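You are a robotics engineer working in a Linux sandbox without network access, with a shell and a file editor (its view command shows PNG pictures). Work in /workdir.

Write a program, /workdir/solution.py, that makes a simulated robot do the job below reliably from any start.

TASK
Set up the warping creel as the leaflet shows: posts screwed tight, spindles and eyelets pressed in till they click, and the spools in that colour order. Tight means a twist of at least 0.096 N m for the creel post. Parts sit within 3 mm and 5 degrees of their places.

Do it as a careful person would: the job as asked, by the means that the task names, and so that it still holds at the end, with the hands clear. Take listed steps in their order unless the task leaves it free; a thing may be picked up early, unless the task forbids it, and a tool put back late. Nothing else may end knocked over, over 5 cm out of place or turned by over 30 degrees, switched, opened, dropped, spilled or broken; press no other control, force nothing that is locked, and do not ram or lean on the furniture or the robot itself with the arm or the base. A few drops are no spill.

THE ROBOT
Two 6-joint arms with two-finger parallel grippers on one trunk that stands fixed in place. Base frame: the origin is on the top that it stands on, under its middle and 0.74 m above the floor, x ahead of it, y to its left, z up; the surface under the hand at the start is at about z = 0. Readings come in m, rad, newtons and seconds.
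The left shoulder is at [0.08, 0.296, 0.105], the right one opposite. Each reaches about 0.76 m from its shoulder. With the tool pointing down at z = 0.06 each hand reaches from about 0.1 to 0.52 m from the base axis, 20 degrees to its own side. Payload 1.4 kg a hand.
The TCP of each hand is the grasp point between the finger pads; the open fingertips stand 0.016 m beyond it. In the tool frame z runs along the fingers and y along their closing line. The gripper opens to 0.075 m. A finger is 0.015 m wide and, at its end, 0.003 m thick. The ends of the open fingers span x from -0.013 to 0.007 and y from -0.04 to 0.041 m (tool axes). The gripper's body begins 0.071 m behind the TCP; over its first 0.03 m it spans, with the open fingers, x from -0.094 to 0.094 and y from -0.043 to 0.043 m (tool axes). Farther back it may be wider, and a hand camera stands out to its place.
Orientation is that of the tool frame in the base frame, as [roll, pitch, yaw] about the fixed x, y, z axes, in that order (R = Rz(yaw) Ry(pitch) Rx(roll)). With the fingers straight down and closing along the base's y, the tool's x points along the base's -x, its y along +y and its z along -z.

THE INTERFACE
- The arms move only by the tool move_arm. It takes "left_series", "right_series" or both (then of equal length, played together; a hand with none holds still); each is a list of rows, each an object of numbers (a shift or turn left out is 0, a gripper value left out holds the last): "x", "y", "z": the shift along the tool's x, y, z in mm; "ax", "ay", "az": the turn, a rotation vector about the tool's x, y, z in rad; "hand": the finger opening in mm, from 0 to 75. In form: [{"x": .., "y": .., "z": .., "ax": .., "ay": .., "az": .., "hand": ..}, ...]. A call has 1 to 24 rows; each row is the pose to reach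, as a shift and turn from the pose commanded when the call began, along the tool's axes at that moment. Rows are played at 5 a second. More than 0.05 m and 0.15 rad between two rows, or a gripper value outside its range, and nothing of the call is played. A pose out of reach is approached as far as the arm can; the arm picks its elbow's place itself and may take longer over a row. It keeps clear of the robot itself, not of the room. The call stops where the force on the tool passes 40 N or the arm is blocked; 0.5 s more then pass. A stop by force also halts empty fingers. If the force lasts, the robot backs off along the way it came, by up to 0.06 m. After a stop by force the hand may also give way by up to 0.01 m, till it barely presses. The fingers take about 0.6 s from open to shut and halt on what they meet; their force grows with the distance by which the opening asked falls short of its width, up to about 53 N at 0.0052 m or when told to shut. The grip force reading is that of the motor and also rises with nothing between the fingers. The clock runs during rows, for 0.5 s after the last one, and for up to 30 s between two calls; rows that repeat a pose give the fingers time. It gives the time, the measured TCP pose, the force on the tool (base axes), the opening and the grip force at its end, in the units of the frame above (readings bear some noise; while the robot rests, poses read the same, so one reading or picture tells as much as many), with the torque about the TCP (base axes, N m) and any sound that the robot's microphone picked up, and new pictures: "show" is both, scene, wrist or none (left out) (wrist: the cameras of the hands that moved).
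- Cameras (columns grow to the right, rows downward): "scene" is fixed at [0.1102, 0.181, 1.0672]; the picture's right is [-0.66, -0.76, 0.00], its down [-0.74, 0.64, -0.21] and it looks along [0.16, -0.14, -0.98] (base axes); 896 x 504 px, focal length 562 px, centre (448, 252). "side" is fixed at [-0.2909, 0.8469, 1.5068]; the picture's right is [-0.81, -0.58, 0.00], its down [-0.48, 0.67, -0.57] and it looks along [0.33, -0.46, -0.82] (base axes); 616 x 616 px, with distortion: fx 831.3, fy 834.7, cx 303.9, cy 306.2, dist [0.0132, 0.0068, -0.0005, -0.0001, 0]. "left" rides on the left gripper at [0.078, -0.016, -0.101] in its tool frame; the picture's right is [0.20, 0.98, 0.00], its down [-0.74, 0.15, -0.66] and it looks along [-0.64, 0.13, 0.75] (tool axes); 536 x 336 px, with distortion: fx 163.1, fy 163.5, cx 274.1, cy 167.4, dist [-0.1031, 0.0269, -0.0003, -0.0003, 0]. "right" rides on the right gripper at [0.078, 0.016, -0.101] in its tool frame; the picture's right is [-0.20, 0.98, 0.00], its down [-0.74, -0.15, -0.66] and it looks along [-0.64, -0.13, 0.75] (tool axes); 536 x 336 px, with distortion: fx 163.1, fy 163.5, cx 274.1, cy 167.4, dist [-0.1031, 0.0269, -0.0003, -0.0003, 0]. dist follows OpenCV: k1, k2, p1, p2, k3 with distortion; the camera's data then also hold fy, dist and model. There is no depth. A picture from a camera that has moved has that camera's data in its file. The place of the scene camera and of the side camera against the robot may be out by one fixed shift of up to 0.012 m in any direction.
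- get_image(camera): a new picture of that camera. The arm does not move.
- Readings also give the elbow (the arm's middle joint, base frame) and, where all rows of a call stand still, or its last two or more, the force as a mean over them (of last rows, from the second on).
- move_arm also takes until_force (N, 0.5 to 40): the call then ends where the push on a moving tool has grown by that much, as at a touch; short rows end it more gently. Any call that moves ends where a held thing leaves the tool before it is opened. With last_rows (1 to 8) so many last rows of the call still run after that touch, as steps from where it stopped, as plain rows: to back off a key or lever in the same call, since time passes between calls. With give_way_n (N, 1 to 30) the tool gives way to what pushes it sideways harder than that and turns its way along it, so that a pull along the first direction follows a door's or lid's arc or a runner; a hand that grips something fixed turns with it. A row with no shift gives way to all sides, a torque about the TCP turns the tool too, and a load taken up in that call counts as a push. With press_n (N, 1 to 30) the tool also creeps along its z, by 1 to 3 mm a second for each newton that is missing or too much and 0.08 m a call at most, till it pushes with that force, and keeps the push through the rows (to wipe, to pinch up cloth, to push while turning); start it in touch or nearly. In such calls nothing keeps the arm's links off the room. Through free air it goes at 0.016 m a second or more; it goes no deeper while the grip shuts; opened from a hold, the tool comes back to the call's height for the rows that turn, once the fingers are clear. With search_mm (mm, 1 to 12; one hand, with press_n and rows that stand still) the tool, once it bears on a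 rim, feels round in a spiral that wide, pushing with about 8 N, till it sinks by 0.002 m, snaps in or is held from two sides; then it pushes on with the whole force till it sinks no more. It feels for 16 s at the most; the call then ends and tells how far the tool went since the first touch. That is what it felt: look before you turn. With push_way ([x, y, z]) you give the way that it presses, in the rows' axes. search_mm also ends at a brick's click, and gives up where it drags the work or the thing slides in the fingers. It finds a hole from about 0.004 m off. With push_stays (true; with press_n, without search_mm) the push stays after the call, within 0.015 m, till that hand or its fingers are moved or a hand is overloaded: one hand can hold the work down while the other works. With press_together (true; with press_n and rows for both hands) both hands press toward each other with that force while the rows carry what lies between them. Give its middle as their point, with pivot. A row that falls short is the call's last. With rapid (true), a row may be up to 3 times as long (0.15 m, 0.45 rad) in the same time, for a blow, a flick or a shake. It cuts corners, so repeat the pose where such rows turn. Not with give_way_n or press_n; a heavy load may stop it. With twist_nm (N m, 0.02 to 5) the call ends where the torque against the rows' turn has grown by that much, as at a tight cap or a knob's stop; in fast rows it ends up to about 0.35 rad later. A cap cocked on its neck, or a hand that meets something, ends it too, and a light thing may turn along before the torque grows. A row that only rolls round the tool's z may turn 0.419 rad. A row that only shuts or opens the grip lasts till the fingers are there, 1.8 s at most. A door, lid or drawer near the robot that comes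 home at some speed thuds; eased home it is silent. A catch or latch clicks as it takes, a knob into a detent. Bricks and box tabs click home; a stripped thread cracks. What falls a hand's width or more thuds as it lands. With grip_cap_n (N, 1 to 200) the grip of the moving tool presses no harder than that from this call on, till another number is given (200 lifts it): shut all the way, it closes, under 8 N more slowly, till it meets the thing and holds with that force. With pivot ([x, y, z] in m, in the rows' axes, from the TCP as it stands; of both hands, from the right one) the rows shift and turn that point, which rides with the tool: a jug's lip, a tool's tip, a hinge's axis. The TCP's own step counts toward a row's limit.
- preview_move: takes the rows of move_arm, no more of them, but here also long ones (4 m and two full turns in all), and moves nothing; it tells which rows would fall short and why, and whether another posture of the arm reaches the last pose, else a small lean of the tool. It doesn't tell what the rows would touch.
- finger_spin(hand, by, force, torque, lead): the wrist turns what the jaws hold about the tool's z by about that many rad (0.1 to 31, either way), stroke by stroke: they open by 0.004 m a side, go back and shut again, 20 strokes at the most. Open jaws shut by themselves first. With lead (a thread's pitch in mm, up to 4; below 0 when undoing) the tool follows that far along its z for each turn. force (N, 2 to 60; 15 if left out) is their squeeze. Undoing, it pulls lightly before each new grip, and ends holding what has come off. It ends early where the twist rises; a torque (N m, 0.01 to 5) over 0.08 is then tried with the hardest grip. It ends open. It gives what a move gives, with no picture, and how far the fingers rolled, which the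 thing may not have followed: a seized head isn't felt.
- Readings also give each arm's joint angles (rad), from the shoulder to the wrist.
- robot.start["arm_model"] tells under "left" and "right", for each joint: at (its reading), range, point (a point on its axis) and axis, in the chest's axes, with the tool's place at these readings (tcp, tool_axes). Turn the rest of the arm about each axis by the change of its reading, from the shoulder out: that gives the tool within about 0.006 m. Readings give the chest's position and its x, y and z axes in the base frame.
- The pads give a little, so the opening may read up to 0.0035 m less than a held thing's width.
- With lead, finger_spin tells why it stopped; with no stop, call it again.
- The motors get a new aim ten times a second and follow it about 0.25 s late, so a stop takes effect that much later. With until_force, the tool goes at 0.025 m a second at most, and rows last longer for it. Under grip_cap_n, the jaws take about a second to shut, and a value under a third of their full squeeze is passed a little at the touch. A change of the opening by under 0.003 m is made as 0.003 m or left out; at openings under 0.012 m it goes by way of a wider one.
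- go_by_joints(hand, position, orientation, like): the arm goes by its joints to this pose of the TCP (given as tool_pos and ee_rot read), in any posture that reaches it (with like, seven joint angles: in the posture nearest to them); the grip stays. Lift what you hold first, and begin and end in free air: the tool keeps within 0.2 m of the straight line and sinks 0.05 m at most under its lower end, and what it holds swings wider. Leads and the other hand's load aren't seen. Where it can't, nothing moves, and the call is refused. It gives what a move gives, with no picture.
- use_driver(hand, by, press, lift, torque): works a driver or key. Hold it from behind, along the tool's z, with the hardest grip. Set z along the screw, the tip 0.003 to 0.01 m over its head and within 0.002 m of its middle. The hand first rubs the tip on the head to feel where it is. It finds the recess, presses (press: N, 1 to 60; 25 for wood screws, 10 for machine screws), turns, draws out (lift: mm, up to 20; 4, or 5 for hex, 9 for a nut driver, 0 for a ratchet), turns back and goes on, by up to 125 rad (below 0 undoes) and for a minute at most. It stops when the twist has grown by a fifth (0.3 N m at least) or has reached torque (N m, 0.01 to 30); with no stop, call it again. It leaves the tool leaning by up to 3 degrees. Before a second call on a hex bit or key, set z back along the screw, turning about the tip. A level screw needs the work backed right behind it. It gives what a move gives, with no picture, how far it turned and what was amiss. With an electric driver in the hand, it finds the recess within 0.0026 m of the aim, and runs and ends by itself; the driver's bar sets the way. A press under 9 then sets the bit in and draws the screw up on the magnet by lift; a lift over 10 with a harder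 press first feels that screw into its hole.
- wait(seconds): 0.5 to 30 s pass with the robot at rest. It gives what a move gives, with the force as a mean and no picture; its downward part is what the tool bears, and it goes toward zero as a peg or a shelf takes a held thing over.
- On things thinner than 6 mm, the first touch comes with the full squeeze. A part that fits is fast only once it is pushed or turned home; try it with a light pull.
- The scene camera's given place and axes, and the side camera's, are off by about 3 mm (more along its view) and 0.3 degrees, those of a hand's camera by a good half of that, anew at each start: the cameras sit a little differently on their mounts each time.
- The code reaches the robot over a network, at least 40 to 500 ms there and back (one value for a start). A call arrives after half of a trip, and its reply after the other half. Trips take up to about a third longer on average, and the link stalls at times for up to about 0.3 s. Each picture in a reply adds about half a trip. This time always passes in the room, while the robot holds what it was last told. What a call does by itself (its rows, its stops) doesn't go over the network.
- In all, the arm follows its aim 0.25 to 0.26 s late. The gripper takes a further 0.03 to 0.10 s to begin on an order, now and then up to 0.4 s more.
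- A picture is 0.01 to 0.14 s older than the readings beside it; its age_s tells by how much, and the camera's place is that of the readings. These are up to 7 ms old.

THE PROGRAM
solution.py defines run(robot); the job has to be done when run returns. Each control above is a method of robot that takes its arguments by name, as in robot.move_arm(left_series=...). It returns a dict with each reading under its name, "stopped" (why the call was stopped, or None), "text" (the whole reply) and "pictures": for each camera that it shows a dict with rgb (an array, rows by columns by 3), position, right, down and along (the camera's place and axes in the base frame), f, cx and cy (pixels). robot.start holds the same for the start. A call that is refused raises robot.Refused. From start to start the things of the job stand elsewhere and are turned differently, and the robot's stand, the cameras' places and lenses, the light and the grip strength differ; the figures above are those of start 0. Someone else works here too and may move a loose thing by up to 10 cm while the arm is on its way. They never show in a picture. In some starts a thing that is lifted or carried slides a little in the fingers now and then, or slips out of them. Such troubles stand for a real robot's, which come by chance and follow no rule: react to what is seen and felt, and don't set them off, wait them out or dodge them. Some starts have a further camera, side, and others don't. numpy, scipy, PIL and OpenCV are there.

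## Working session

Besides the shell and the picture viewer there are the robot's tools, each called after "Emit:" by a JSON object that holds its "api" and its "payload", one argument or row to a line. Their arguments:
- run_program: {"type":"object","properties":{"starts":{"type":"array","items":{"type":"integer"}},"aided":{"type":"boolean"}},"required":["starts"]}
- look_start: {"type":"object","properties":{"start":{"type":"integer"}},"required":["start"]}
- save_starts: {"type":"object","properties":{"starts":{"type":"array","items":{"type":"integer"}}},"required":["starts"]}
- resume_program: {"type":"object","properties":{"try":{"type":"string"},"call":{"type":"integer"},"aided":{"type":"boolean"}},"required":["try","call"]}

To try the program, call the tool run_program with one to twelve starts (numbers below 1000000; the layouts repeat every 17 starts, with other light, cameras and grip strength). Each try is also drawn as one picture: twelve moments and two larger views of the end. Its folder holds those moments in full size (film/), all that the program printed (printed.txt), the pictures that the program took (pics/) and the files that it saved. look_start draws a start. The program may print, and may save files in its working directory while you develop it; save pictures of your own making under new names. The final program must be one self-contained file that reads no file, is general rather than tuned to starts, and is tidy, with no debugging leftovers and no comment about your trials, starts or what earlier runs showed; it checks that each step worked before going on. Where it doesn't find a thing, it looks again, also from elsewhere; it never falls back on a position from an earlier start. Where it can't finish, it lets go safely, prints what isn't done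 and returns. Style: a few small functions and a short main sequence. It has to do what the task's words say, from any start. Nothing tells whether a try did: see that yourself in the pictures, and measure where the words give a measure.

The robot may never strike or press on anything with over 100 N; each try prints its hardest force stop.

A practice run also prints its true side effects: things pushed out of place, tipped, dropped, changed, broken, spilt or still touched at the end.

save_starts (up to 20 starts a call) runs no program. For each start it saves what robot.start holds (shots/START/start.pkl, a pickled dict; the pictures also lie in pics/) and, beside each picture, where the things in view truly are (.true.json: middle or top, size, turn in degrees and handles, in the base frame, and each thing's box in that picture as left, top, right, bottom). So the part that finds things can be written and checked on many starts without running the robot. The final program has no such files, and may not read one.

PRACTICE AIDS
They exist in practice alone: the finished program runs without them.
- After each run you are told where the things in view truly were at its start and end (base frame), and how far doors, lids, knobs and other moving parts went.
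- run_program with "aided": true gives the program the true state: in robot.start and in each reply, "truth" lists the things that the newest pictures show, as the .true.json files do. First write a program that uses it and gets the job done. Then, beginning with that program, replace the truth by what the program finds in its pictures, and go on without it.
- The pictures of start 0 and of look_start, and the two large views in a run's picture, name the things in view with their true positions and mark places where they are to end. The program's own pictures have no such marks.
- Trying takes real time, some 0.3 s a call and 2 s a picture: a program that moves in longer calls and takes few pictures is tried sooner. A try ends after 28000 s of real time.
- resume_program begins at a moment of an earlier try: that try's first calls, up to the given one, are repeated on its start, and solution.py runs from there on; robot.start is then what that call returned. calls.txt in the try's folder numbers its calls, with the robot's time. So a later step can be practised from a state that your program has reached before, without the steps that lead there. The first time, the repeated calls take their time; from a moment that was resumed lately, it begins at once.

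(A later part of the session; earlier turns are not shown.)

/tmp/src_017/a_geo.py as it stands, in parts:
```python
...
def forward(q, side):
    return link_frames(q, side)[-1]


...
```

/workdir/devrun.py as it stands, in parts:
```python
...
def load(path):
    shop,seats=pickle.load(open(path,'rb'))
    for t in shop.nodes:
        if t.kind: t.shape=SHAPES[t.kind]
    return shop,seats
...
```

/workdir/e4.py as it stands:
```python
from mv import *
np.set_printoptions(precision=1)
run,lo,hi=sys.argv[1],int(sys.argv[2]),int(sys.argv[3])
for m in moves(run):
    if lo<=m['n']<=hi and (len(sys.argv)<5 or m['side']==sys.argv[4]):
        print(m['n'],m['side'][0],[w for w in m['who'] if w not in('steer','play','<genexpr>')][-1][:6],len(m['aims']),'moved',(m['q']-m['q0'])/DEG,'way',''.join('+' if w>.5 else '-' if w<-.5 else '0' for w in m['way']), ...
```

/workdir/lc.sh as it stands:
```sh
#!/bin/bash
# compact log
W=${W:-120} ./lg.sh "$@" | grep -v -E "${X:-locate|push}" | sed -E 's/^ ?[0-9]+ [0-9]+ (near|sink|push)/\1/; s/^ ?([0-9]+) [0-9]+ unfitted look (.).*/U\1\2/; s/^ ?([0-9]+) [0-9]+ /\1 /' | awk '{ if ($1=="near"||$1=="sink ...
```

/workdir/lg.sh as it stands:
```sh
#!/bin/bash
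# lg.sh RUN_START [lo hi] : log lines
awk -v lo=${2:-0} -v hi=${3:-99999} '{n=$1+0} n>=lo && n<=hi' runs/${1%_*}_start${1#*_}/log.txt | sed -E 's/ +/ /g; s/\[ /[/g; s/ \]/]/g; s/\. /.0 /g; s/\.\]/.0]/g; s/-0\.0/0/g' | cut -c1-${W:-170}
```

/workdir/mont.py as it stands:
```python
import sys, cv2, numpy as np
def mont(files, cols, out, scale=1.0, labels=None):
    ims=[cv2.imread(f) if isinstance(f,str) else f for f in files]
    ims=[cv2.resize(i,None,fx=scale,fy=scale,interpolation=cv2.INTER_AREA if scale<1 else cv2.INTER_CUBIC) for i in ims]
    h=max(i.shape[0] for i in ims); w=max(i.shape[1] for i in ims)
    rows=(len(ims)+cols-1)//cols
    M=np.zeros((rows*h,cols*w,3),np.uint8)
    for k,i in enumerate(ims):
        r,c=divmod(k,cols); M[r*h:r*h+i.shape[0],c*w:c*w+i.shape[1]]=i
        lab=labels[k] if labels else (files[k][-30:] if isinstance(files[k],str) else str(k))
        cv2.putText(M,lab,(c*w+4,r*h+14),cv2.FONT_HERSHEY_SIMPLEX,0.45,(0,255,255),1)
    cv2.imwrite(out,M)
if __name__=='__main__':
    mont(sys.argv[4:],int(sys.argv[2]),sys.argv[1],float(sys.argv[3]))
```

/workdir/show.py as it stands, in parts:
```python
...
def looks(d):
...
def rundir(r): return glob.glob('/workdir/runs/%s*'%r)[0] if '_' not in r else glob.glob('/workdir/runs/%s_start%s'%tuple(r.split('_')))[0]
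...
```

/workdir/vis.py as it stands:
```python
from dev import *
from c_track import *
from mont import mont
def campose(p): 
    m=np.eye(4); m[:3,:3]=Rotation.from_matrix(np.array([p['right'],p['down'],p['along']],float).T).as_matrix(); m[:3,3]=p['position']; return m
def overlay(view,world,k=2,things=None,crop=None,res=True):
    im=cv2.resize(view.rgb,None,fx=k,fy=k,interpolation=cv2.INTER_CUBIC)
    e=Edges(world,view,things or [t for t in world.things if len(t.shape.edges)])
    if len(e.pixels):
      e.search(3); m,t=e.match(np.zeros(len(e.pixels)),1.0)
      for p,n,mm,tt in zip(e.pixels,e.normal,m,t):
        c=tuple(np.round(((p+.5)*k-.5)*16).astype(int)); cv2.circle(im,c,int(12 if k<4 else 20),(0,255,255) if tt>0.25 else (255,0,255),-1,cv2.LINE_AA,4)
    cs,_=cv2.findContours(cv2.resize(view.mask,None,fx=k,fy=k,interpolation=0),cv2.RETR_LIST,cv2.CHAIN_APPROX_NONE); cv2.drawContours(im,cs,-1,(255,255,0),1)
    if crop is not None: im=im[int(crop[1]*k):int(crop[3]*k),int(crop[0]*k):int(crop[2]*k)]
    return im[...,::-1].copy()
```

```bash
cd /workdir; export OMP_NUM_THREADS=1; cat > e6.py <<'E'
from mv import *
E=pickle.load(open(sys.argv[1]+'/exp.pkl','rb'))
for key in dict.fromkeys(e[1:3] for e in E):
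    sj=[];fr=[];cart=[]
    for ip in sorted(set(e[0] for e in E)):
        R=[e for e in E if e[0]==ip and e[1:3]==key]; S=np.array([e[3] for e in R]); Q=np.array([e[4] for e in R]); D=np.array([e[5]-e[4] for e in R])/DEG
        res=np.zeros_like(D); f=[]
        for j in range(6):
            A=np.c_[S[:,j],1+0*S[:,j]]; c=np.linalg.lstsq(A,D[:,j],rcond=None)[0]; res[:,j]=(D[:,j]-A@c)*np.sqrt(len(R)/(len(R)-2)); f.append(c)
        sj.append(res); fr.append(f)
        cart.append(((forward(Q+res*DEG,'left')-forward(Q,'left'))[:,:3,3]/MM).std(0))
    print(key,'sd',np.vstack(sj).std(0),'cart',np.array(cart).round(1).tolist())
    print('     over',np.array(fr)[:,:,0].mean(0),'+-',np.array(fr)[:,:,0].std(0),'sag',np.array(fr)[:,1:4,1].round(2).tolist())
E
python3 e6.py runs/020_start34
```

```text
(1.2, 1) sd [0.17 0.23 0.58 0.37 0.17 0.17] cart [[1.7, 1.4, 3.7], [1.1, 1.1, 1.2], [0.7, 0.9, 1.3]]
     over [ 0.02 -0.2   0.07 -0.05  0.03 -0.06] +- [0.12 0.21 0.08 0.11 0.12 0.05] sag [[-0.07, 0.7, -0.41], [-0.02, 0.42, -0.12], [-0.23, 0.27, 0.04]]
(2, 1) sd [0.16 0.3  0.53 0.38 0.21 0.18] cart [[0.8, 0.9, 2.0], [1.0, 0.7, 1.1], [0.6, 0.5, 1.3]]
     over [ 0.1  -0.16 -0.1  -0.04  0.02  0.02] +- [0.06 0.26 0.24 0.15 0.05 0.01] sag [[-0.09, 0.16, -0.01], [-0.1, 0.25, -0.1], [-0.19, 0.27, -0.01]]
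(3, 1) sd [0.16 0.27 0.55 0.32 0.14 0.18] cart [[1.4, 1.1, 3.0], [1.0, 0.6, 0.7], [0.8, 1.0, 1.0]]
     over [ 0.01 -0.22  0.03 -0.01  0.02 -0.01] +- [0.05 0.41 0.05 0.04 0.04 0.04] sag [[-0.02, 0.25, -0.14], [-0.15, 0.43, -0.17], [-0.12, 0.28, -0.04]]
(2, 2) sd [0.2  0.31 0.49 0.29 0.21 0.16] cart [[0.7, 0.9, 2.4], [0.5, 1.1, 1.0], [0.6, 0.6, 1.2]]
     over [-0.04 -0.16  0.16  0.13  0.01 -0.03] +- [0.03 0.2  0.23 0.15 0.04 0.04] sag [[-0.07, 0.78, -0.51], [-0.21, 0.5, -0.14], [-0.06, 0.26, 0.03]]
(3, 3) sd [0.14 0.21 0.37 0.27 0.14 0.15] cart [[1.0, 1.2, 2.1], [0.5, 0.7, 0.5], [0.5, 0.8, 1.0]]
     over [ 0.05 -0.15  0.12 -0.08  0.02 -0.1 ] +- [0.07 0.2  0.07 0.13 0.   0.06] sag [[-0.15, 0.63, -0.01], [-0.09, 0.43, -0.25], [-0.19, 0.38, -0.09]]
(1.2, 4) sd [0.15 0.22 0.33 0.26 0.18 0.13] cart [[0.8, 0.8, 1.3], [0.5, 0.6, 0.5], [0.6, 0.8, 0.8]]
     over [ 0.04 -0.08  0.17  0.16  0.04 -0.05] +- [0.03 0.19 0.12 0.14 0.05 0.03] sag [[-0.08, 0.38, -0.22], [-0.02, 0.34, -0.16], [-0.16, 0.17, 0.11]]
```

```bash
cd /workdir; export OMP_NUM_THREADS=1; ./lc.sh 019_45 234 335 | cut -c1-250; python3 show.py 019_45 292 295 297 304 308 309 -k 1.3
```

```text
238 spindle [230.6 346.0 17.6] left merit 13.6 [7.7 0.0 44.1 0 -125.0 0] 
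241 !! ["left hand out of reach, approached as far as the arm can: row 6 (row 6: the arm would meet the robot's bod
241 SNAG the hand stopped short of the spindle
247 spindle [390.4 587.4 16.0] left merit 12.1 [-11.7 0.0 68.0 0.0 95.0 0.0] 
251 gripped 10.9 [-0.3 -4.8 2.5 1.1 0.1 -0.2]
259 hover 0 0 [-3.1 -0.2 18.0] in hand [70.0 -0.8 13.0 -0.5 -94.6 -0.6] | near [-0.3 -0.9 14.9] | sink 5 [2.1 0.0 15.1] [-2.6 -0.1 5.6]
264 hover 0 1 [-1.1 0.1 22.1] in hand [69.8 -0.7 12.3 -0.5 -94.2 -0.5] | near [0.7 1.4 15.6] | near [-0.2 -0.6 13.9] | sink 5 [1.5 -0.4 13.7] [-2.5 0.2 4.9]
271 hover 0 2 [-1.5 -1.5 22.1] in hand [69.8 -0.7 11.3 -0.4 -94.0 -0.5] | near [0.2 -1.2 15.5] | sink 5 [-0.3 -1.1 8.1] [-0.3 -0.7 2.3] | sink 11 [-0.3 -0.8 1.6] [-2.6 -1.3 3.0]
275 down [[0.9 -0.6 1.4]] [-1.8 0.2 3.7]
279 seated [-0.1 0 -2.0 0.2 -0.3 0] 2
287 press left lean 9 [0.0 5.8 5.6 -1.0 0.4 -0.1]
290 !! ['heard: snap']
293 CHECKPOINT 2 cpu 55
298 spindle [214.6 428.4 21.0] left merit 5.5 [7.7 0.0 29.1 0 -125.0 0] 
302 gripped 10.5 [-8.7 -4.8 1.0 0.3 -2.1 -0.5] | U304l | U308l | U309r
309 hover 0 0 [3.9 -2.0 26.0] in hand [-9.9 0 22.3 0 127.1 0.0] | near [6.2 0.7 26.8] | near [2.6 0.3 26.7] | near [0.5 2.0 26.8] | sink 5 [3.3 0.3 26.9] [-1.1 -2.5 6.4] | U318l | U319r
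319 hover 0 1 [-2.5 -1.1 26.9] in hand [-9.9 0 22.3 0 127.1 0.0] | near [-0.3 0.5 27.4] | sink 5 [2.4 0.6 26.8] [-0.7 0.0 5.8] | U323l | U324r
324 hover 0 2 [-2.9 -0.2 26.8] in hand [-9.9 0 22.3 0 127.1 0.0] | near [0.3 -5.6 26.1] | near [-0.7 -2.7 24.5] | near [-0.2 -2.0 23.1] | sink 5 [1.0 4.1 21.2] [-1.3 1.1 6.0] | U333l | U334r
334 hover 0 3 [-4.6 4.7 21.4] in hand [-9.9 0 22.3 0 127.1 0.0] | near [-1.7 5.4 20.1]

304 left False spi:37/99 rai:35/98 spi:2/30 spi:6/30
308 left False bas:13/103 spi:15/120 spo:24/57 lab:0/3 pos:3/37 pos:2/38 red:20/39 yel:9/27 whi:7/19 spi:4/44 spi:2/50 spi:12/46 spi:9/31
309 right False bas:6/80 spi:21/52 spo:21/42 lab:2/12 rai:17/37 pos:8/28 pos:1/27 red:10/27 yel:1/9 whi:17/39 spi:1/15 spi:7/22 spi:5/17
```

```bash
cd /workdir; export OMP_NUM_THREADS=1; python3 - <<'E'
import sys; sys.path[:0]=['/workdir']
from show import *
print([(r['n'],r['name'][0],r['fitted']) for r in looks(rundir('019_45')) if 285<r['n']<310])
E
python3 show.py 019_45 296-309 -k 1.2
```

```text
[(286, 'l', np.True_), (293, 'l', np.True_), (296, 'l', np.True_), (298, 'l', np.True_), (300, 'l', np.True_), (304, 'l', np.False_), (308, 'l', np.False_), (309, 'r', np.False_)]
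296 left True bas:24/90 spi:88/114 spo:1/7 lab:11/27 rai:55/68 pos:1/16 red:2/17 spi:6/34 spi:1/40 spi:8/33
298 left True bas:13/80 spi:97/150 spo:11/27 lab:6/15 rai:56/71 pos:0/8 pos:8/41 blu:1/8 red:4/17 yel:2/16 whi:7/39 spi:5/25 spi:8/27 spi:3/22
300 left True spi:67/111 rai:34/95 spi:6/30 spi:14/32
304 left False spi:37/99 rai:35/98 spi:2/30 spi:6/30
308 left False bas:13/103 spi:15/120 spo:24/57 lab:0/3 pos:3/37 pos:2/38 red:20/39 yel:9/27 whi:7/19 spi:4/44 spi:2/50 spi:12/46 spi:9/31
309 right False bas:6/80 spi:21/52 spo:21/42 lab:2/12 rai:17/37 pos:8/28 pos:1/27 red:10/27 yel:1/9 whi:17/39 spi:1/15 spi:7/22 spi:5/17
```

View /workdir/v/m.png

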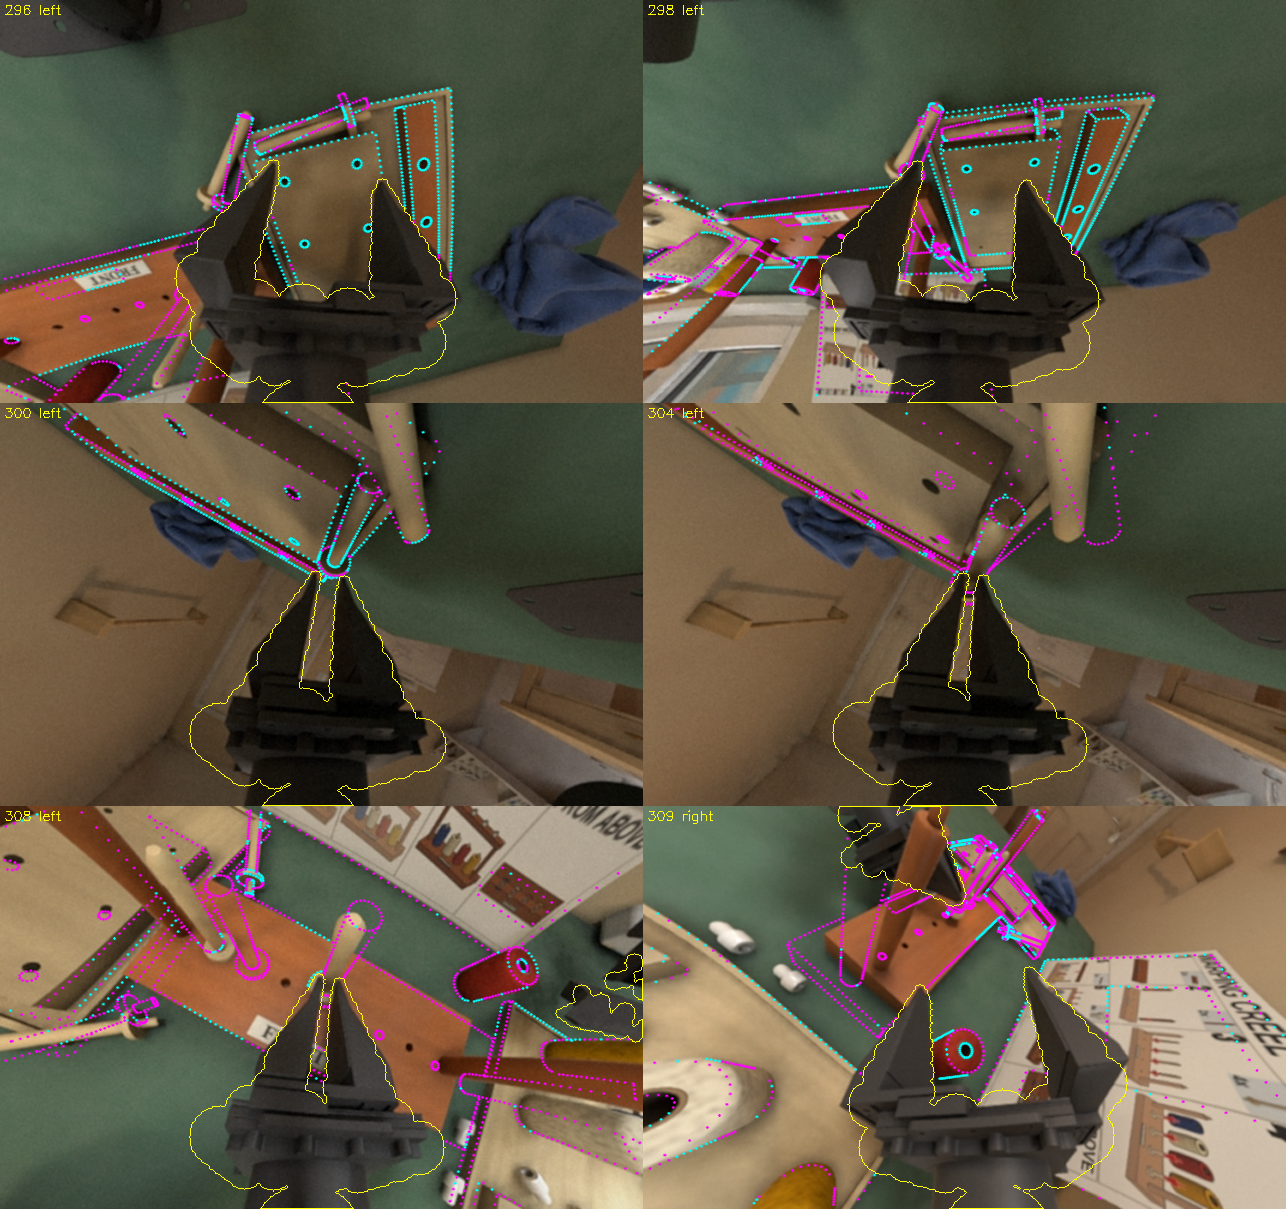

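```bash
cd /workdir; export OMP_NUM_THREADS=1; cat > e7.py <<'E'
from show import *
np.set_printoptions(precision=2,suppress=True,linewidth=170)
for run in sys.argv[1:]:
    last={}; print('==',run); R={}
    for r in looks(rundir(run)):
        for t in r['truth'] or []:
            if t['name'] in('creel base','spindle board','spool board'):
                v=np.r_[np.array(t['centre'][:2])*1000,t['yaw'],t['tilt']]
                if t['name'] in last and np.abs(v-last[t['name']][0]).max()>2.5: print(' ',t['name'],last[t['name']][1],'->',r['n'],v-last[t['name']][0])
                last[t['name']]=v,r['n']
        for t in r['things']:
            if t[3] is not None and t[3][0]>20 and r['n']<{'019_45':294,'019_39':440,'019_34':120}.get(run,9999): R.setdefault(t[0]+('H' if t[4]=='hand' else ''),[]).append(t[3][1]/t[3][0])
    print(' ',' '.join('%s %s'%(k,np.percentile(v,[2,10,50])) for k,v in R.items() if len(v)>8))
E
python3 e7.py 019_34 019_39 019_40 019_45; python3 e4.py 019_45 291 297 | cut -c1-110
```

```text
== 019_34
  creel base 307 -> 428 [-30.  50.   6.  83.]
  creel base 428 -> 431 [-9.  0.  0. 10.]
  creel base 431 -> 433 [ 3.  0.  0. -3.]
  creel base 433 -> 435 [26.  3. 11. -1.]
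  creel base 441 -> 447 [-22.  -7.   0.  18.]
  creel base 457 -> 459 [-49.   3.  -1.   0.]
  creel base 460 -> 462 [-57.  -8. -19.   0.]
  spindle board 120 -> 471 [ 0. 11. -1.  0.]
  creel base 492 -> 510 [-10.  18.  -3.   0.]
  creel base 539 -> 544 [-4.  4.  2.  1.]
  base [0.48 0.55 0.68] spindle board [0.36 0.54 0.71] rail [0.32 0.61 0.71] post [0.3  0.44 0.51] spindle [0.08 0.19 0.5 ]
== 019_39
  creel base 435 -> 445 [ 13. 174.  91.  63.]
  creel base 448 -> 451 [ -5.   8.  -1. -10.]
  creel base 451 -> 453 [-5. 11.  2. -5.]
  creel base 453 -> 455 [-7.  7.  2. -2.]
  creel base 455 -> 457 [ -9. -15.  -9.  18.]
  creel base 457 -> 459 [-3.  4. -1. -5.]
  creel base 459 -> 461 [ 0.  3.  0. -3.]
  creel base 463 -> 465 [-5. 13.  8.  2.]
  creel base 465 -> 467 [  6. -23. -12.  -1.]
  creel base 467 -> 469 [ 3.  5.  0. -6.]
  creel base 469 -> 471 [-30.  -3.  24. -11.]
  creel base 471 -> 473 [ 0.  1. -1. -3.]
  creel base 473 -> 475 [-1.  1.  0. -3.]
  creel base 475 -> 477 [ 3. -2. -2. -5.]
  creel base 477 -> 479 [ 10. -10.   5.   1.]
  creel base 479 -> 481 [ 2. -1. -1. -3.]
  creel base 481 -> 483 [ -9. -32.  -4.  -8.]
  creel base 489 -> 492 [3. 0. 0. 1.]
  creel base 492 -> 499 [55.  1. 41. 20.]
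  creel base 499 -> 501 [-12.   5.  -3.  12.]
  creel base 501 -> 503 [-46.  20.  19.  61.]
  creel base 503 -> 505 [ 4. -1.  0. -4.]
  creel base 505 -> 507 [-4.  1.  0.  4.]
  creel base 511 -> 513 [ 14.  -5.   0. -13.]
  creel base 513 -> 515 [-7.  3.  0.  7.]
  creel base 515 -> 517 [-7.  2.  0.  6.]
  creel base 523 -> 525 [ 7. -2.  0. -6.]
  creel base 525 -> 527 [-7.  2.  0.  6.]
  creel base 531 -> 533 [ 8. -3.  0. -8.]
  creel base 533 -> 535 [-8.  3.  0.  8.]
  creel base 545 -> 547 [ 5. -2.  0. -4.]
  creel base 547 -> 549 [ 3. -1.  0. -3.]
  creel base 549 -> 551 [ 4. -1.  0. -4.]
  creel base 553 -> 555 [-9.  4.  0.  9.]
  creel base 557 -> 559 [ 9. -4.  0. -8.]
  creel base 559 -> 561 [ 8. -2.  0. -8.]
  creel base 561 -> 563 [-11.   3.   0.  10.]
  creel base 563 -> 565 [ 9. -3.  0. -8.]
  creel base 565 -> 567 [-5.  2.  0.  5.]
  creel base 567 -> 569 [-10.   3.   0.   9.]
  creel base 569 -> 571 [ 6. -2.  0. -6.]
  creel base 571 -> 573 [ 5. -2.  0. -4.]
  creel base 573 -> 575 [-8.  3.  0.  8.]
  creel base 577 -> 579 [-4.  1.  0.  4.]
  creel base 585 -> 587 [ 3. -1.  0. -3.]
  creel base 587 -> 589 [ 6. -2.  0. -5.]
  creel base 589 -> 591 [-8.  3.  0.  8.]
  base [0.24 0.33 0.63] spool board [0.27 0.49 0.63] spindle board [0.43 0.51 0.71] rail [0.34 0.45 0.69] post [0.33 0.38 0.49] red [0.44 0.54 0.67] white [0.47 0.48 0.53] spindle [0.27 0.38 0.55] label [0.57 0.67 0.78] blue [0.4  0.47 0.53] yellow [0.38 0.47 0.57] spindleH [0.18 0.2  0.39]
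== 019_40
  base [0.22 0.33 0.53] spool board [0.34 0.48 0.63] spindle board [0.3  0.43 0.63] rail [0.25 0.3  0.55] post [0.27 0.31 0.44] spindle [0.22 0.35 0.54] label [0.53 0.66 0.81] postH [0.28 0.31 0.38] blue [0.2  0.25 0.36] white [0.25 0.37 0.49] red [0.21 0.24 0.5 ] yellow [0.19 0.25 0.47] spindleH [0.3  0.35 0.47] eyelet [0.21 0.3  0.4 ]
== 019_45
  spindle board 300 -> 304 [6. 5. 0. 0.]
  creel base 293 -> 308 [ 2. 32.  2.  0.]
  creel base 410 -> 423 [-3. -6. -3.  0.]
  base [0.31 0.4  0.6 ] spool board [0.05 0.37 0.68] spindle board [0.19 0.43 0.61] post [0.35 0.41 0.46] spindle [0.13 0.18 0.39] rail [0.38 0.43 0.73] red [0.18 0.48 0.59] label [0.66 0.74 0.79] yellow [0.46 0.47 0.51] white [0.35 0.36 0.4 ]
291 l press 4 moved [ 0.1 -0.1 -0.4  0.2  0.1  0.1] way +-+--+ strain [ 0.  -0.1 -0.1 -0.  -0.2 -0. ]
292 l move 3 moved [ 0.1  0.9 -2.3  2.6 -0.2  0. ] way ++-+-+ strain [ 0.   0.4 -1.6  1.4 -0.3  0.4]
294 l travel 24 moved [ 28.3   1.3  11.5   0.4 -14.   25.8] way ++++++ strain [0.4 0.2 0.1 0.7 0.5 0.8]
295 l travel 5 moved [ 1.1  4.8  4.5  2.5  0.5 12.3] way ++++++ strain [-0.1  0.3 -0.2  1.6  0.7  0.9]
297 l travel 7 moved [ 11.  -27.8  14.3  -6.9  18.3   8. ] way +-+-++ strain [ 0.4 -0.6 -0.   0.1  0.6  0.6]
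```

```bash
cd /workdir; export OMP_NUM_THREADS=1; X='push|near|sink' ./lc.sh 019_34 249 432 | cut -c1-200; python3 show.py 019_34 162-165 262-269 -k 1.2 -c 2
```

```text
250 lost post -8
251 locate post [403.8 -228.0 17.5] [-0.4 0.9 0.3] 18 0.57
257 locate post [338.8 -85.3 43.8] [0.4 -0.9 -0.1] 44 0.59
257 lost spindle -4.997226590969193
258 locate spindle [188.6 354.7 46.2] [-1.0 0.0 0] 20 0.68
262 post [371.0 -157.5 32.5] right merit 5.2 [-10.2 0.0 131.1 0.0 85.0 0.0] 
267 gripped 18.0 [0.9 9.2 -5.4 -2.0 -0.3 -0.8]
269 SNAG the post is held awry
283 post [222.4 22.6 29.2] left merit 15.9 [-5.7 0.0 116.5 0.0 85.0 0.0] 
288 gripped 18.8 [1.0 -0.4 1.4 0 0.2 0.2]
290 SNAG the post is held awry
301 post [222.8 40.2 30.6] left merit 16.0 [-6.0 0.0 117.0 0.0 90.0 0.0] 
305 gripped 18.8 [0.5 -0.1 0.9 0.0 -0.1 0]
312 hover 0 0 [-0.8 -0.3 19.2] in hand [114.9 0.5 4.4 0.3 -88.5 0.3]
321 hover 0 1 [-2.3 1.0 18.3] in hand [114.6 0.6 4.4 0.4 -88.2 0.3]
330 hover 0 2 [-1.7 -0.1 18.6] in hand [114.5 0.7 4.7 0.4 -88.0 0.4]
340 hover 0 3 [-0.5 -1.4 14.4] in hand [112.9 0.7 9.3 0.4 -88.8 0.3]
350 hover 0 4 [-2.5 -1.5 14.6] in hand [112.9 0.6 10.0 0.4 -89.0 0.3]
360 hover 0 5 [-2.7 -1.7 14.5] in hand [112.9 0.8 10.6 0.4 -89.3 0.4] | U370r
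370 hover 0 6 [-2.9 -1.3 15.3] in hand [112.3 0.8 10.5 0.4 -89.2 0.4] | U380r
380 hover 0 7 [-2.1 1.2 14.9] in hand [111.9 0.9 10.7 0.5 -89.2 0.4] | U390r
390 hover 0 8 [1.3 2.4 15.1] in hand [112.6 0.8 9.6 0.4 -88.7 0.4] | U395r
395 hover 0 9 [-0.6 1.0 15.2] in hand [112.2 1.0 9.6 0.5 -88.7 0.4] | U405r
405 hover 0 10 [-1.7 4.6 14.0] in hand [113.2 0.9 9.3 0.4 -88.6 0.4] | U415r
415 hover 0 11 [1.8 0.7 14.4] in hand [112.9 0.9 9.4 0.4 -88.7 0.4]
423 SNAG the post does not go in
432 lost base -4.194704987890505

164 left True bas:45/55 spo:40/59 pos:21/46 red:12/17 yel:18/25 whi:12/23
165 right False bas:15/89 spi:3/23 spo:26/91 rai:5/21 pos:13/37 pos:19/41 whi:3/13 spi:4/17
262 right True bas:36/81 spi:31/52 spo:30/37 lab:17/20 rai:12/28 pos:10/22 pos:16/31 blu:23/37 red:21/33 whi:24/48 spi:5/10
265 right True spo:97/151 pos:37/51 blu:3/13 red:28/53 yel:25/53 whi:18/41
269 right True bas:6/15 spo:116/176 pos:34/47 blu:1/3 red:16/36 yel:23/48 whi:22/49
```

View /workdir/v/m.png

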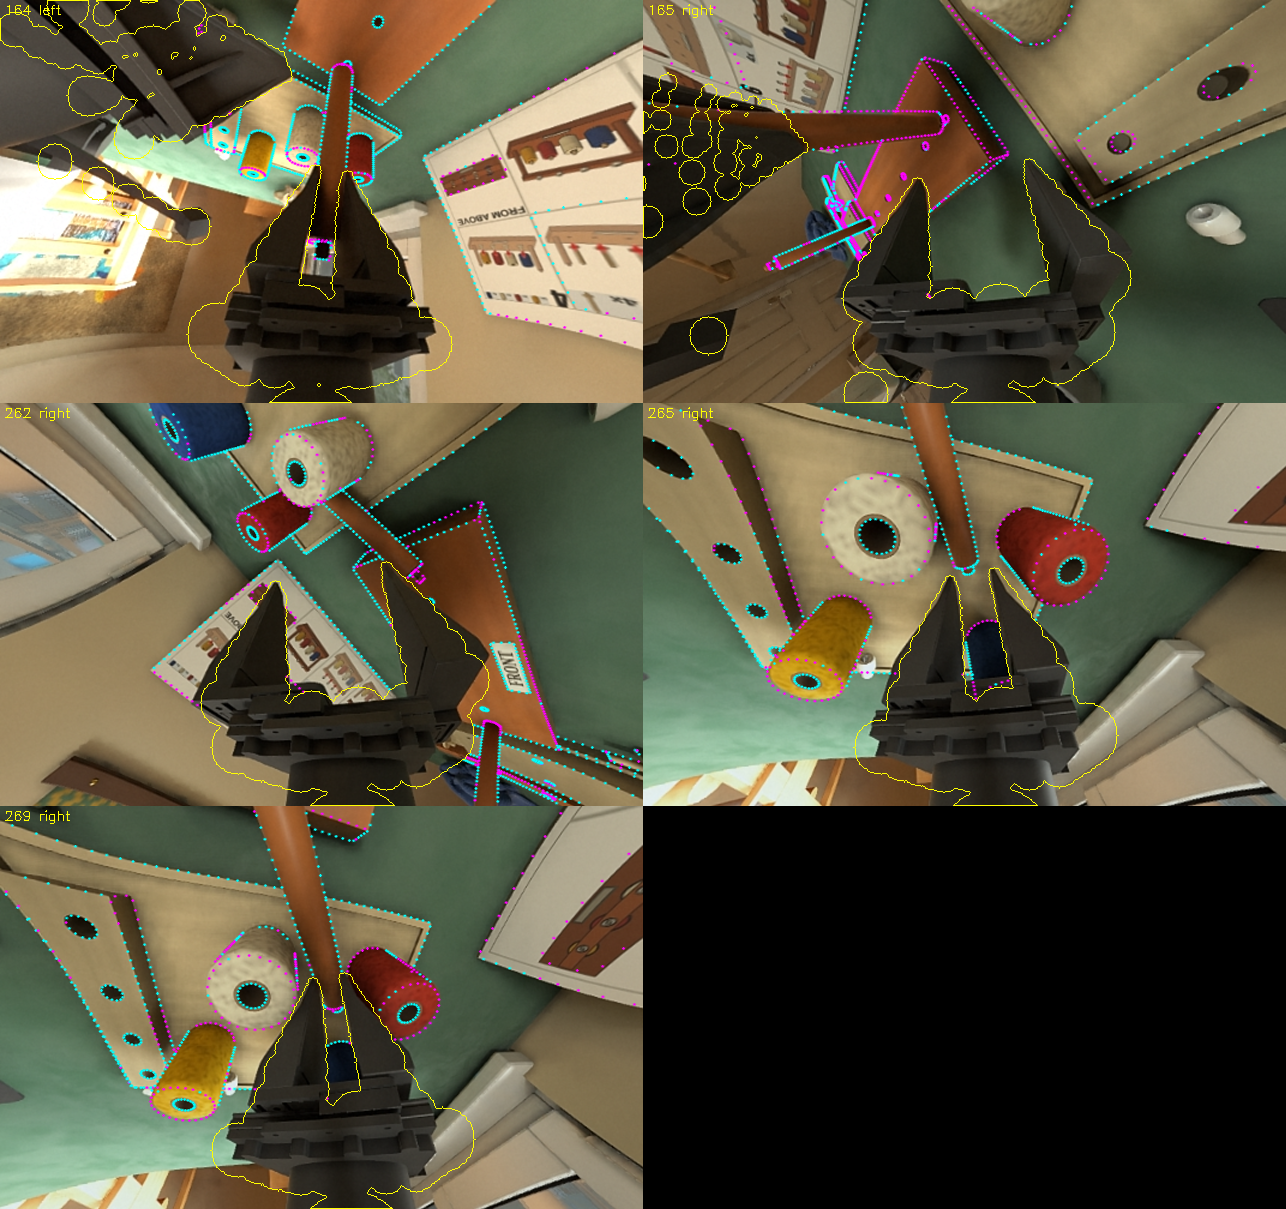

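```bash
cd /workdir; export OMP_NUM_THREADS=1; python3 - <<'E'
import sys,json; sys.path[:0]=['/workdir']
from show import *
np.set_printoptions(precision=2,suppress=True,linewidth=170)
for r in looks(rundir('019_34')):
    if (120<r['n']<190 or 305<r['n']<425) and r['name']=='right':
        j=json.load(open(r['file'][:-3]+'json')); B=[t[1] for t in r['things'] if t[0]=='base'][0]
        print(r['n'],r['fitted'],np.array(j['position'])*1000,np.array(j['along'])*57,r['pose'][:3,3]*1000,'base',B[:2,3]*1000,[(t['centre'],t['yaw']) for t in r['truth'] if t['name']=='creel base'])
E
python3 e4.py 019_34 420 430 | cut -c1-150;  ./lg.sh 019_34 420 440; python3 show.py 019_34 414-433 -k 1.0 -c 3 >/dev/null
```

```text
125 True [ 261.  -202.5  174.7] [  1.09  36.75 -43.55] [ 257.11 -194.61  183.46] base [349.43  52.09] []
135 True [ 261.  -203.   174.2] [  1.05  36.65 -43.64] [ 257.22 -194.64  183.24] base [349.59  52.42] []
145 True [ 261.1 -203.4  173.3] [  1.03  36.57 -43.71] [ 257.23 -194.69  183.1 ] base [349.69  52.68] []
155 True [ 261.1 -203.6  172.9] [  0.99  36.51 -43.76] [ 257.21 -194.74  183.  ] base [349.7   52.73] []
165 False [ 261.  -203.7  172.8] [  0.97  36.46 -43.8 ] [ 257.21 -194.74  182.99] base [349.65  52.65] []
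175 False [ 261.  -203.8  172.5] [  0.94  36.42 -43.84] [ 257.22 -194.74  182.98] base [349.57  52.52] []
185 False [ 261.1 -203.8  172.3] [  0.92  36.39 -43.86] [ 257.23 -194.74  182.98] base [349.53  52.47] []
312 True [ 251.3 -232.6  235.2] [ 35.38   7.97 -43.98] [ 251.81 -235.65  226.81] base [349.41  52.09] []
321 True [ 251.  -232.5  234.7] [ 35.27   8.02 -44.06] [ 251.84 -235.56  226.66] base [349.83  51.94] []
330 True [ 250.9 -232.3  234.5] [ 35.2    8.05 -44.11] [ 251.91 -235.47  226.64] base [350.37  51.82] []
340 True [ 251.  -232.   234.1] [ 35.13   8.04 -44.16] [ 251.9  -235.4   226.65] base [350.91  51.8 ] []
350 True [ 251.  -231.9  233.9] [ 35.08   8.07 -44.19] [ 251.85 -235.34  226.68] base [350.61  52.18] []
360 True [ 251.  -231.7  233.8] [ 35.04   8.08 -44.23] [ 251.81 -235.3   226.69] base [350.43  52.29] []
370 False [ 251.1 -231.6  233.5] [ 35.     8.11 -44.25] [ 251.81 -235.3   226.69] base [350.43  52.29] []
380 False [ 251.1 -231.6  233.4] [ 34.96   8.12 -44.28] [ 251.82 -235.3   226.69] base [350.43  52.28] []
390 False [ 251.2 -231.5  233.2] [ 34.95   8.13 -44.29] [ 251.82 -235.3   226.69] base [350.43  52.28] []
395 False [ 251.2 -231.5  233.2] [ 34.94   8.14 -44.29] [ 251.82 -235.3   226.69] base [350.43  52.29] []
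405 False [ 251.3 -231.4  233.1] [ 34.92   8.15 -44.31] [ 251.82 -235.3   226.69] base [350.43  52.29] []
415 False [ 251.4 -231.4  233.1] [ 34.91   8.16 -44.31] [ 251.82 -235.3   226.69] base [350.43  52.29] []
420 l move 7 moved [ 0.1  0.4  0.2 -1.1  0.2 -0. ] way +++--- strain [ 0.7  0.5  0.8 -0.2 -2.5 -0.4]
421 l move 4 moved [ 0.3 -0.5 -0.6  1.9  0.7 -0.2] way +--+-- strain [ 0.9 -1.2 -0.7  0.6 -2.8 -0.2]
422 l move 7 moved [ 0.1  1.6  1.2 -4.8  0.4  0.2] way +++--0 strain [ 0.7  0.8  0.8  0.7 -3.2 -0.1]
423 l move 4 moved [ 0.2 -1.7 -1.2  4.9  0.3 -0.1] way +--+-0 strain [ 0.6 -1.1 -0.7  0.6 -3.5 -0.2]
424 l move 5 moved [ 0.5 -1.6 -1.6  5.5  1.7 -0. ] way +--++0 strain [-0.1 -1.4 -1.  -0.8 -0.4 -0.1]
425 r travel 15 moved [-54.8 -40.4 -13.8  11.5  33.3 -13.9] way ---++- strain [-0.6 -0.3 -0.1  0.1 -0.7 -0.7]
426 l travel 24 moved [-22.8  10.  -41.  110.8  -1.6  94.3] way -+-+-+ strain [ 0.8  1.4  0.5  6.9  0.4 -4.9]
427 l travel 1 moved [ 0.  0.  0. -0.  0.  0.] way -+-+-+ strain [ 0.8  1.4  0.5  6.9  0.4 -4.9]
429 l move 13 moved [-0.2  0.9  3.6 -4.1  1.7  0.5] way +++++- strain [ 1.3  1.6  1.8  6.9 -0.9 -5.9]
430 l grip 3 moved [ 0.4  0.3  0.6  0.4  0.7 -3. ] way +++++- strain [ 0.9  1.3  1.2  6.5 -1.6 -2.9]
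 420 776 near [-2.7 0 14.1]
 422 780 sink 5 [-1.2 -2.9 13.8] [-1.8 -2.8 2.9]
 423 781 SNAG the post does not go in
 432 802 lost base -4.194704987890505
 433 802 unfitted look scene
 433 802 locate base [266.3 93.3 0.0] [0.0 0.0 1.0] 10 0.45
 438 807 unfitted look scene
 438 807 locate base [292.3 89.0 0.0] [0.0 0.0 1.0] 22 0.37
 438 807 lost spindle board -9.035746906448072
 439 807 locate spindle board [366.0 372.4 0.0] [0.0 0.0 1.0] 31 0.74
 439 807 lost rail -17.517004753680816
 440 807 locate rail [366.2 436.6 8.0] [0.0 0.0 1.0] 41 0.84
 440 807 lost post -15.84821364976281
```

```bash
cd /workdir; export OMP_NUM_THREADS=1; python3 show.py 019_34 311-312 414-415 428 -k 1.2 -c 2; python3 e4.py 019_34 306 319 | cut -c1-150
```

```text
311 left True pos:19/48 blu:2/7 red:1/4
312 right True bas:53/87 spi:6/16 spo:117/166 lab:7/8 rai:0/13 pos:1/3 pos:9/59 blu:2/6 red:18/28 yel:20/40 whi:11/32 spi:0/9
414 left True pos:24/49 blu:2/7 red:1/6 whi:1/6
415 right False bas:39/89 spi:2/10 spo:26/166 lab:8/10 rai:1/7 pos:1/5 pos:21/58 blu:1/6 red:3/28 yel:9/40 whi:6/32 spi:0/3
428 left True bas:0/19 spo:88/110 pos:3/49 yel:30/49 whi:7/16
306 l move 7 moved [ 0.1 -1.3 -3.9  5.4 -0.1  0.1] way 0--+-0 strain [-0.1 -1.  -0.7  0.6 -0.4 -0.2]
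308 l travel 24 moved [ 23.5 -13.3  20.8 -99.1   3.7 -80.2] way 0++-0- strain [ 0.1  0.4  0.2 -0.9  0.1 -0.4]
309 l travel 5 moved [ -0.1   6.9   6.  -13.5   0.1   0. ] way 0++-0- strain [-0.3  0.6  0.6 -0.8 -0.6 -0.4]
310 r travel 15 moved [ 55.4  40.5  13.4 -11.2 -33.1  14.3] way +++--+ strain [ 0.1  1.  -0.5 -0.1 -0.4  0.2]
313 l move 6 moved [ 0.2  1.5  1.8 -5.4 -0.6 -0. ] way -++--- strain [-0.5  0.7  0.6  0.6 -0.3 -0.5]
314 l move 2 moved [-0.4 -1.1  0.   2.  -0.4 -0.2] way --0+-- strain [-0.2 -0.8 -0.2  1.3 -0.2 -0.3]
315 l move 6 moved [-0.1  0.7  0.2 -1.6  0.1  0.1] way -++-++ strain [-0.4  0.7  0.7  0.2  0.6  0.3]
316 l move 2 moved [ 0.  -0.9 -0.   1.6  0.3 -0. ] way --0+++ strain [-0.4 -0.7 -0.5  1.2  0.3  0.3]
317 l move 6 moved [-0.2  0.9  0.4 -2.3 -0.5  0.3] way -++--+ strain [-0.2  0.6  0.5  0.8  0.   0.1]
318 l move 6 moved [ 0.2  1.4  0.5 -3.1  0.1  0. ] way -++-+- strain [-0.3  0.5  0.7  1.9  0.6 -0.6]
319 l move 2 moved [ 0.1 -2.2 -1.2  5.7  0.5  0. ] way ---++- strain [-0.2 -0.8 -0.8  0.9  0.2 -0.6]
```

View /workdir/v/m.png

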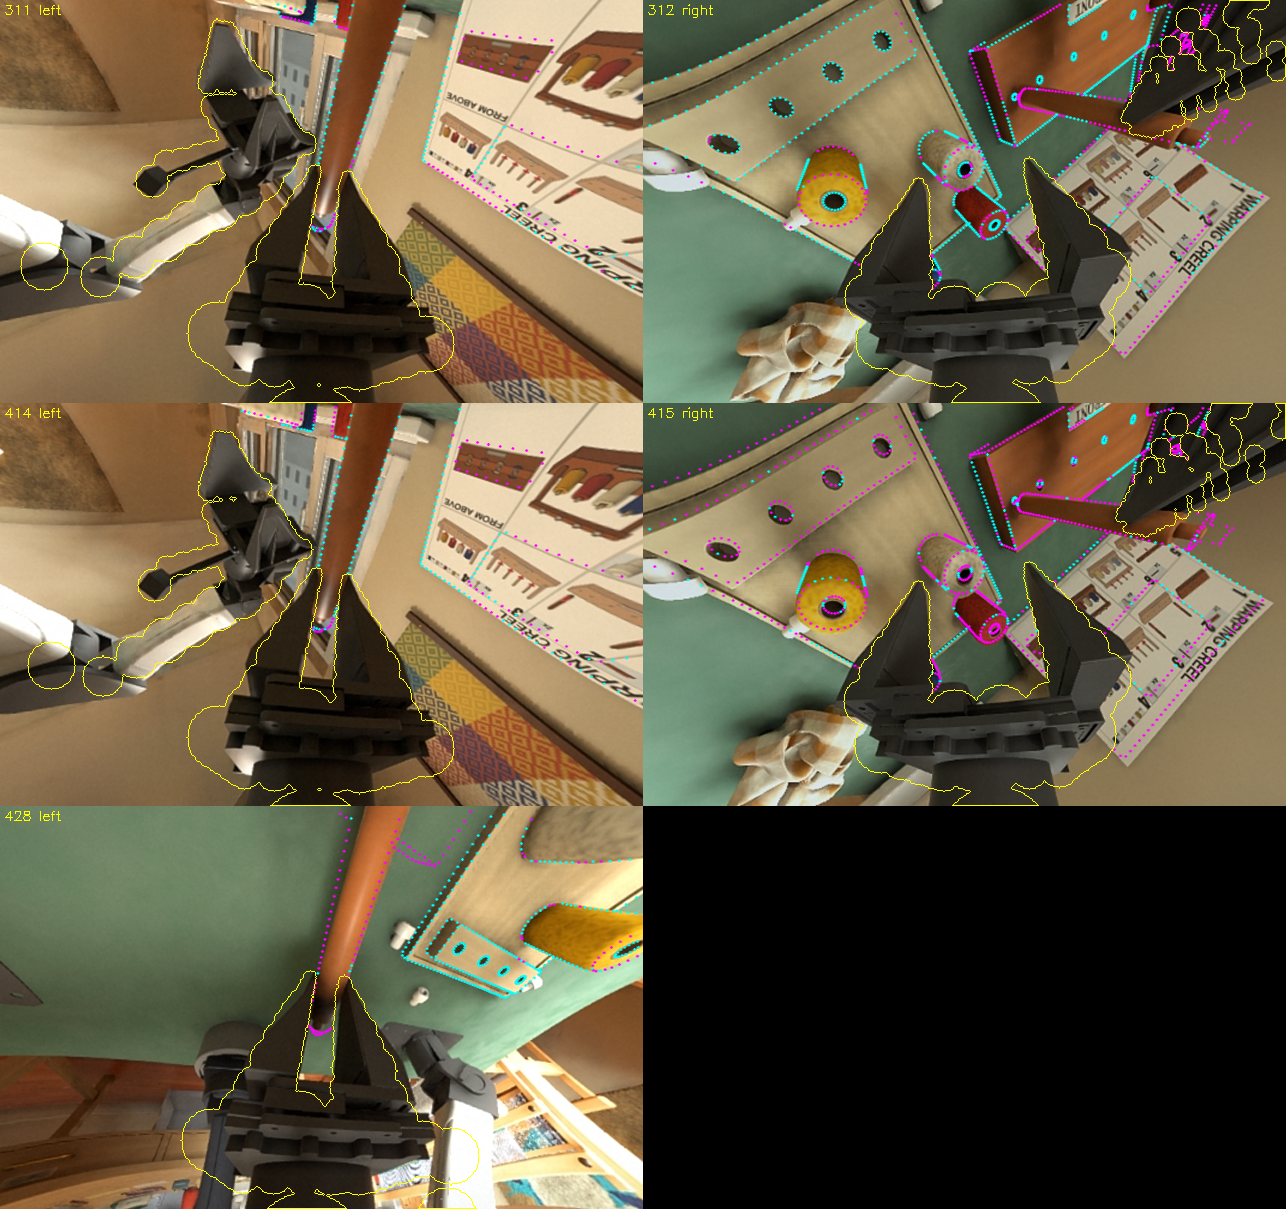

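```bash
cd /workdir; export OMP_NUM_THREADS=1; python3 show.py 019_40 750-752 814-822 -z 220,139,20 -w 55 -k 3.2 -c 4 | cut -c1-100
```

```text
750 left True bas:16/49 spo:75/109 pos:16/29 yel:7/20 eye:12/18 eye:3/11
752 left True bas:20/59 spi:22/72 spo:115/181 lab:11/13 rai:23/64 pos:11/32 pos:3/7 blu:4/18 red:9/2
814 left True bas:13/62 spo:84/151 lab:24/26 rai:17/30 pos:24/44 red:20/47 yel:15/39 whi:9/14 spi:2/
816 left True bas:5/21 spo:106/154 pos:3/5 eye:12/19
818 left True bas:20/59 spo:70/122 pos:9/29 red:6/13 yel:20/55 spi:1/6 eye:11/22
822 left True bas:19/57 spo:70/118 pos:10/28 red:4/10 yel:17/40 eye:7/18
```

View /workdir/v/m.png

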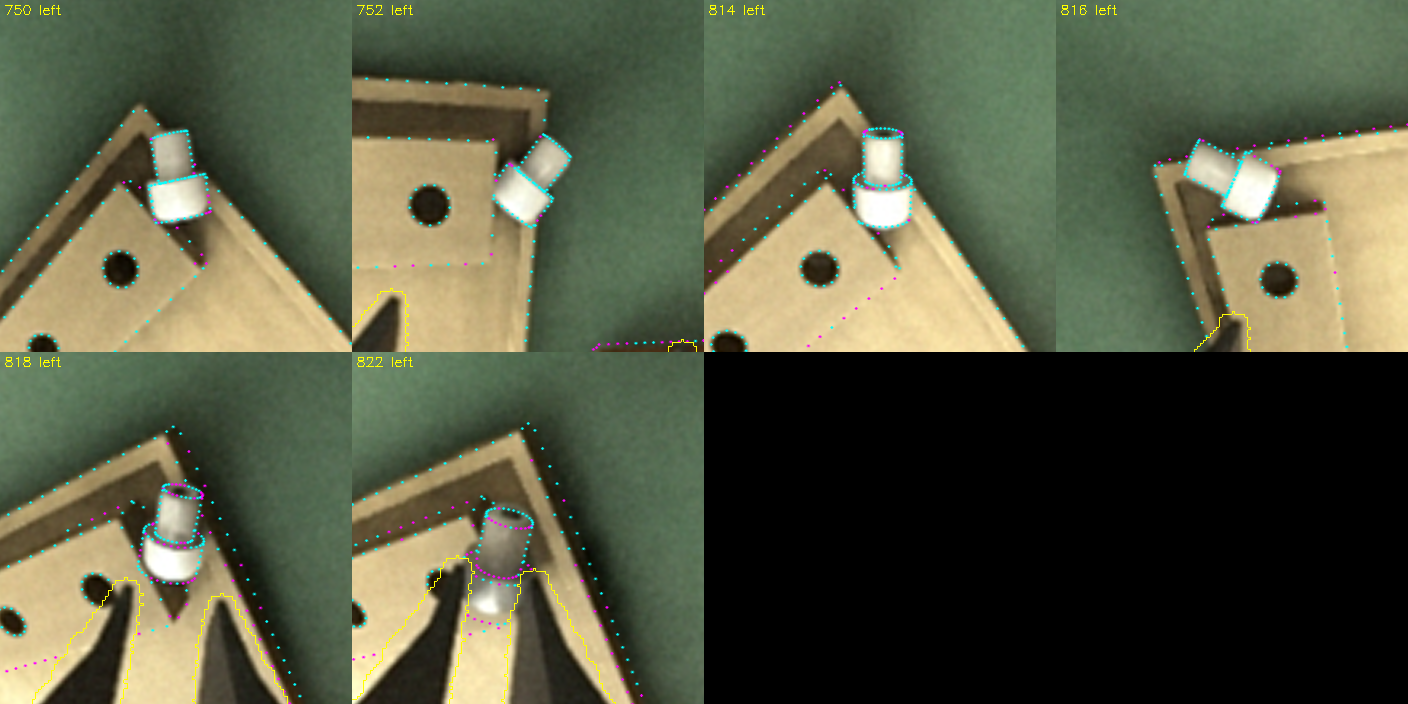

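```bash
cd /workdir; export OMP_NUM_THREADS=1; for s in 39 40; do X='zzz' ./lc.sh 019_$s | grep -A0 " press " | sed -E 's/\] \[[^]]*\]/]/g' | cut -c1-220; done; python3 - <<'E'
import glob,json,numpy as np
for n in range(17):
    f=glob.glob('/workdir/shots/%d/**/*.true.json'%n,recursive=True); E={}; B=None
    for g in f:
        T=json.load(open(g)); T=T['things'] if isinstance(T,dict) else T
        for t in T:
            if t['name']=='spool board': B=np.array(t['centre'])*[1,1,0]
            if t['name']=='guide eyelet': E[tuple(t['centre'])]=t
    if B is not None: print(n,' '.join('(%d,%d,%d y%d t%d)'%(*((np.array(c)-B)*1000),t['yaw'],t['tilt']) for c,t in E.items()))
E
```

```text
235 press left lean 15 [0.0 6.1 6.0 0.6 0 -0.1] | push 8 [1.7 0.7 9.2] | push 14 [0.5 0.0 14.8]
--
293 press left lean 14 [0.0 5.7 5.7 0 0.1 0.4] | push 8 [0.3 0.4 6.8] | push 14 [-0.9 -1.4 12.9]
--
370 press left lean 9 [0.0 5.7 5.5 -1.5 -0.2 -0.2] | push 8 [-1.0 -0.7 6.3] | push 14 [0.7 0.3 12.8]
--
411 press left lean 11 [0.0 6.0 5.7 0.2 -0.9 0.4] | push 8 [-1.8 -1.2 7.3] | push 14 [-2.0 0.2 12.1]
310 press left lean 15 [0.0 6.4 5.7 -0.5 0.2 0.5] | push 8 [0.3 -0.2 7.3] | push 14 [2.6 1.4 15.8]
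--
366 press left lean 10 [0.0 5.8 5.6 -0.4 0.2 -0.4] | push 8 [0.6 -0.4 9.6] | push 14 [-2.1 0.3 11.6]
--
422 press left lean 10 [0.0 5.6 5.6 -1.1 -0.6 0.4] | push 8 [0.4 0.3 8.0] | push 14 [0.4 0.7 13.3]
--
480 press left lean 10 [0.0 5.7 5.6 -0.6 0.5 -0.5] | push 8 [0.5 0.6 8.2] | push 14 [2.3 -0.8 15.3]
--
681 press left lean 30 [0.0 6.3 6.4 11.4 -8.9 2.4] | push 8 [2.2 0.3 9.7]
--
741 press left lean 29 [0.0 5.8 6.0 8.4 -10.8 3.1] | push 8 [2.7 0.5 10.2] | push 14 [0.1 -0.3 13.7]
--
794 press left lean 24 [0.0 5.5 5.9 6.3 -12.3 3.8] | push 8 [-2.5 -2.3 2.4] | push 14 [-3.0 -2.9 9.3]
--
1000 press left lean 22 [0.0 5.7 5.5 3.6 -11.4 3.5] | push 8 [0.6 -0.1 9.5] | push 14 [0.2 -0.6 13.8]
0 (-120,130,10 y179 t90) (-31,-93,18 y89 t91) (-108,-105,22 y147 t90) (-184,51,9 y77 t74)
8 (-27,-101,18 y147 t93) (-68,37,18 y-95 t90) (-48,-22,17 y-13 t90) (-37,92,17 y-10 t90)
```

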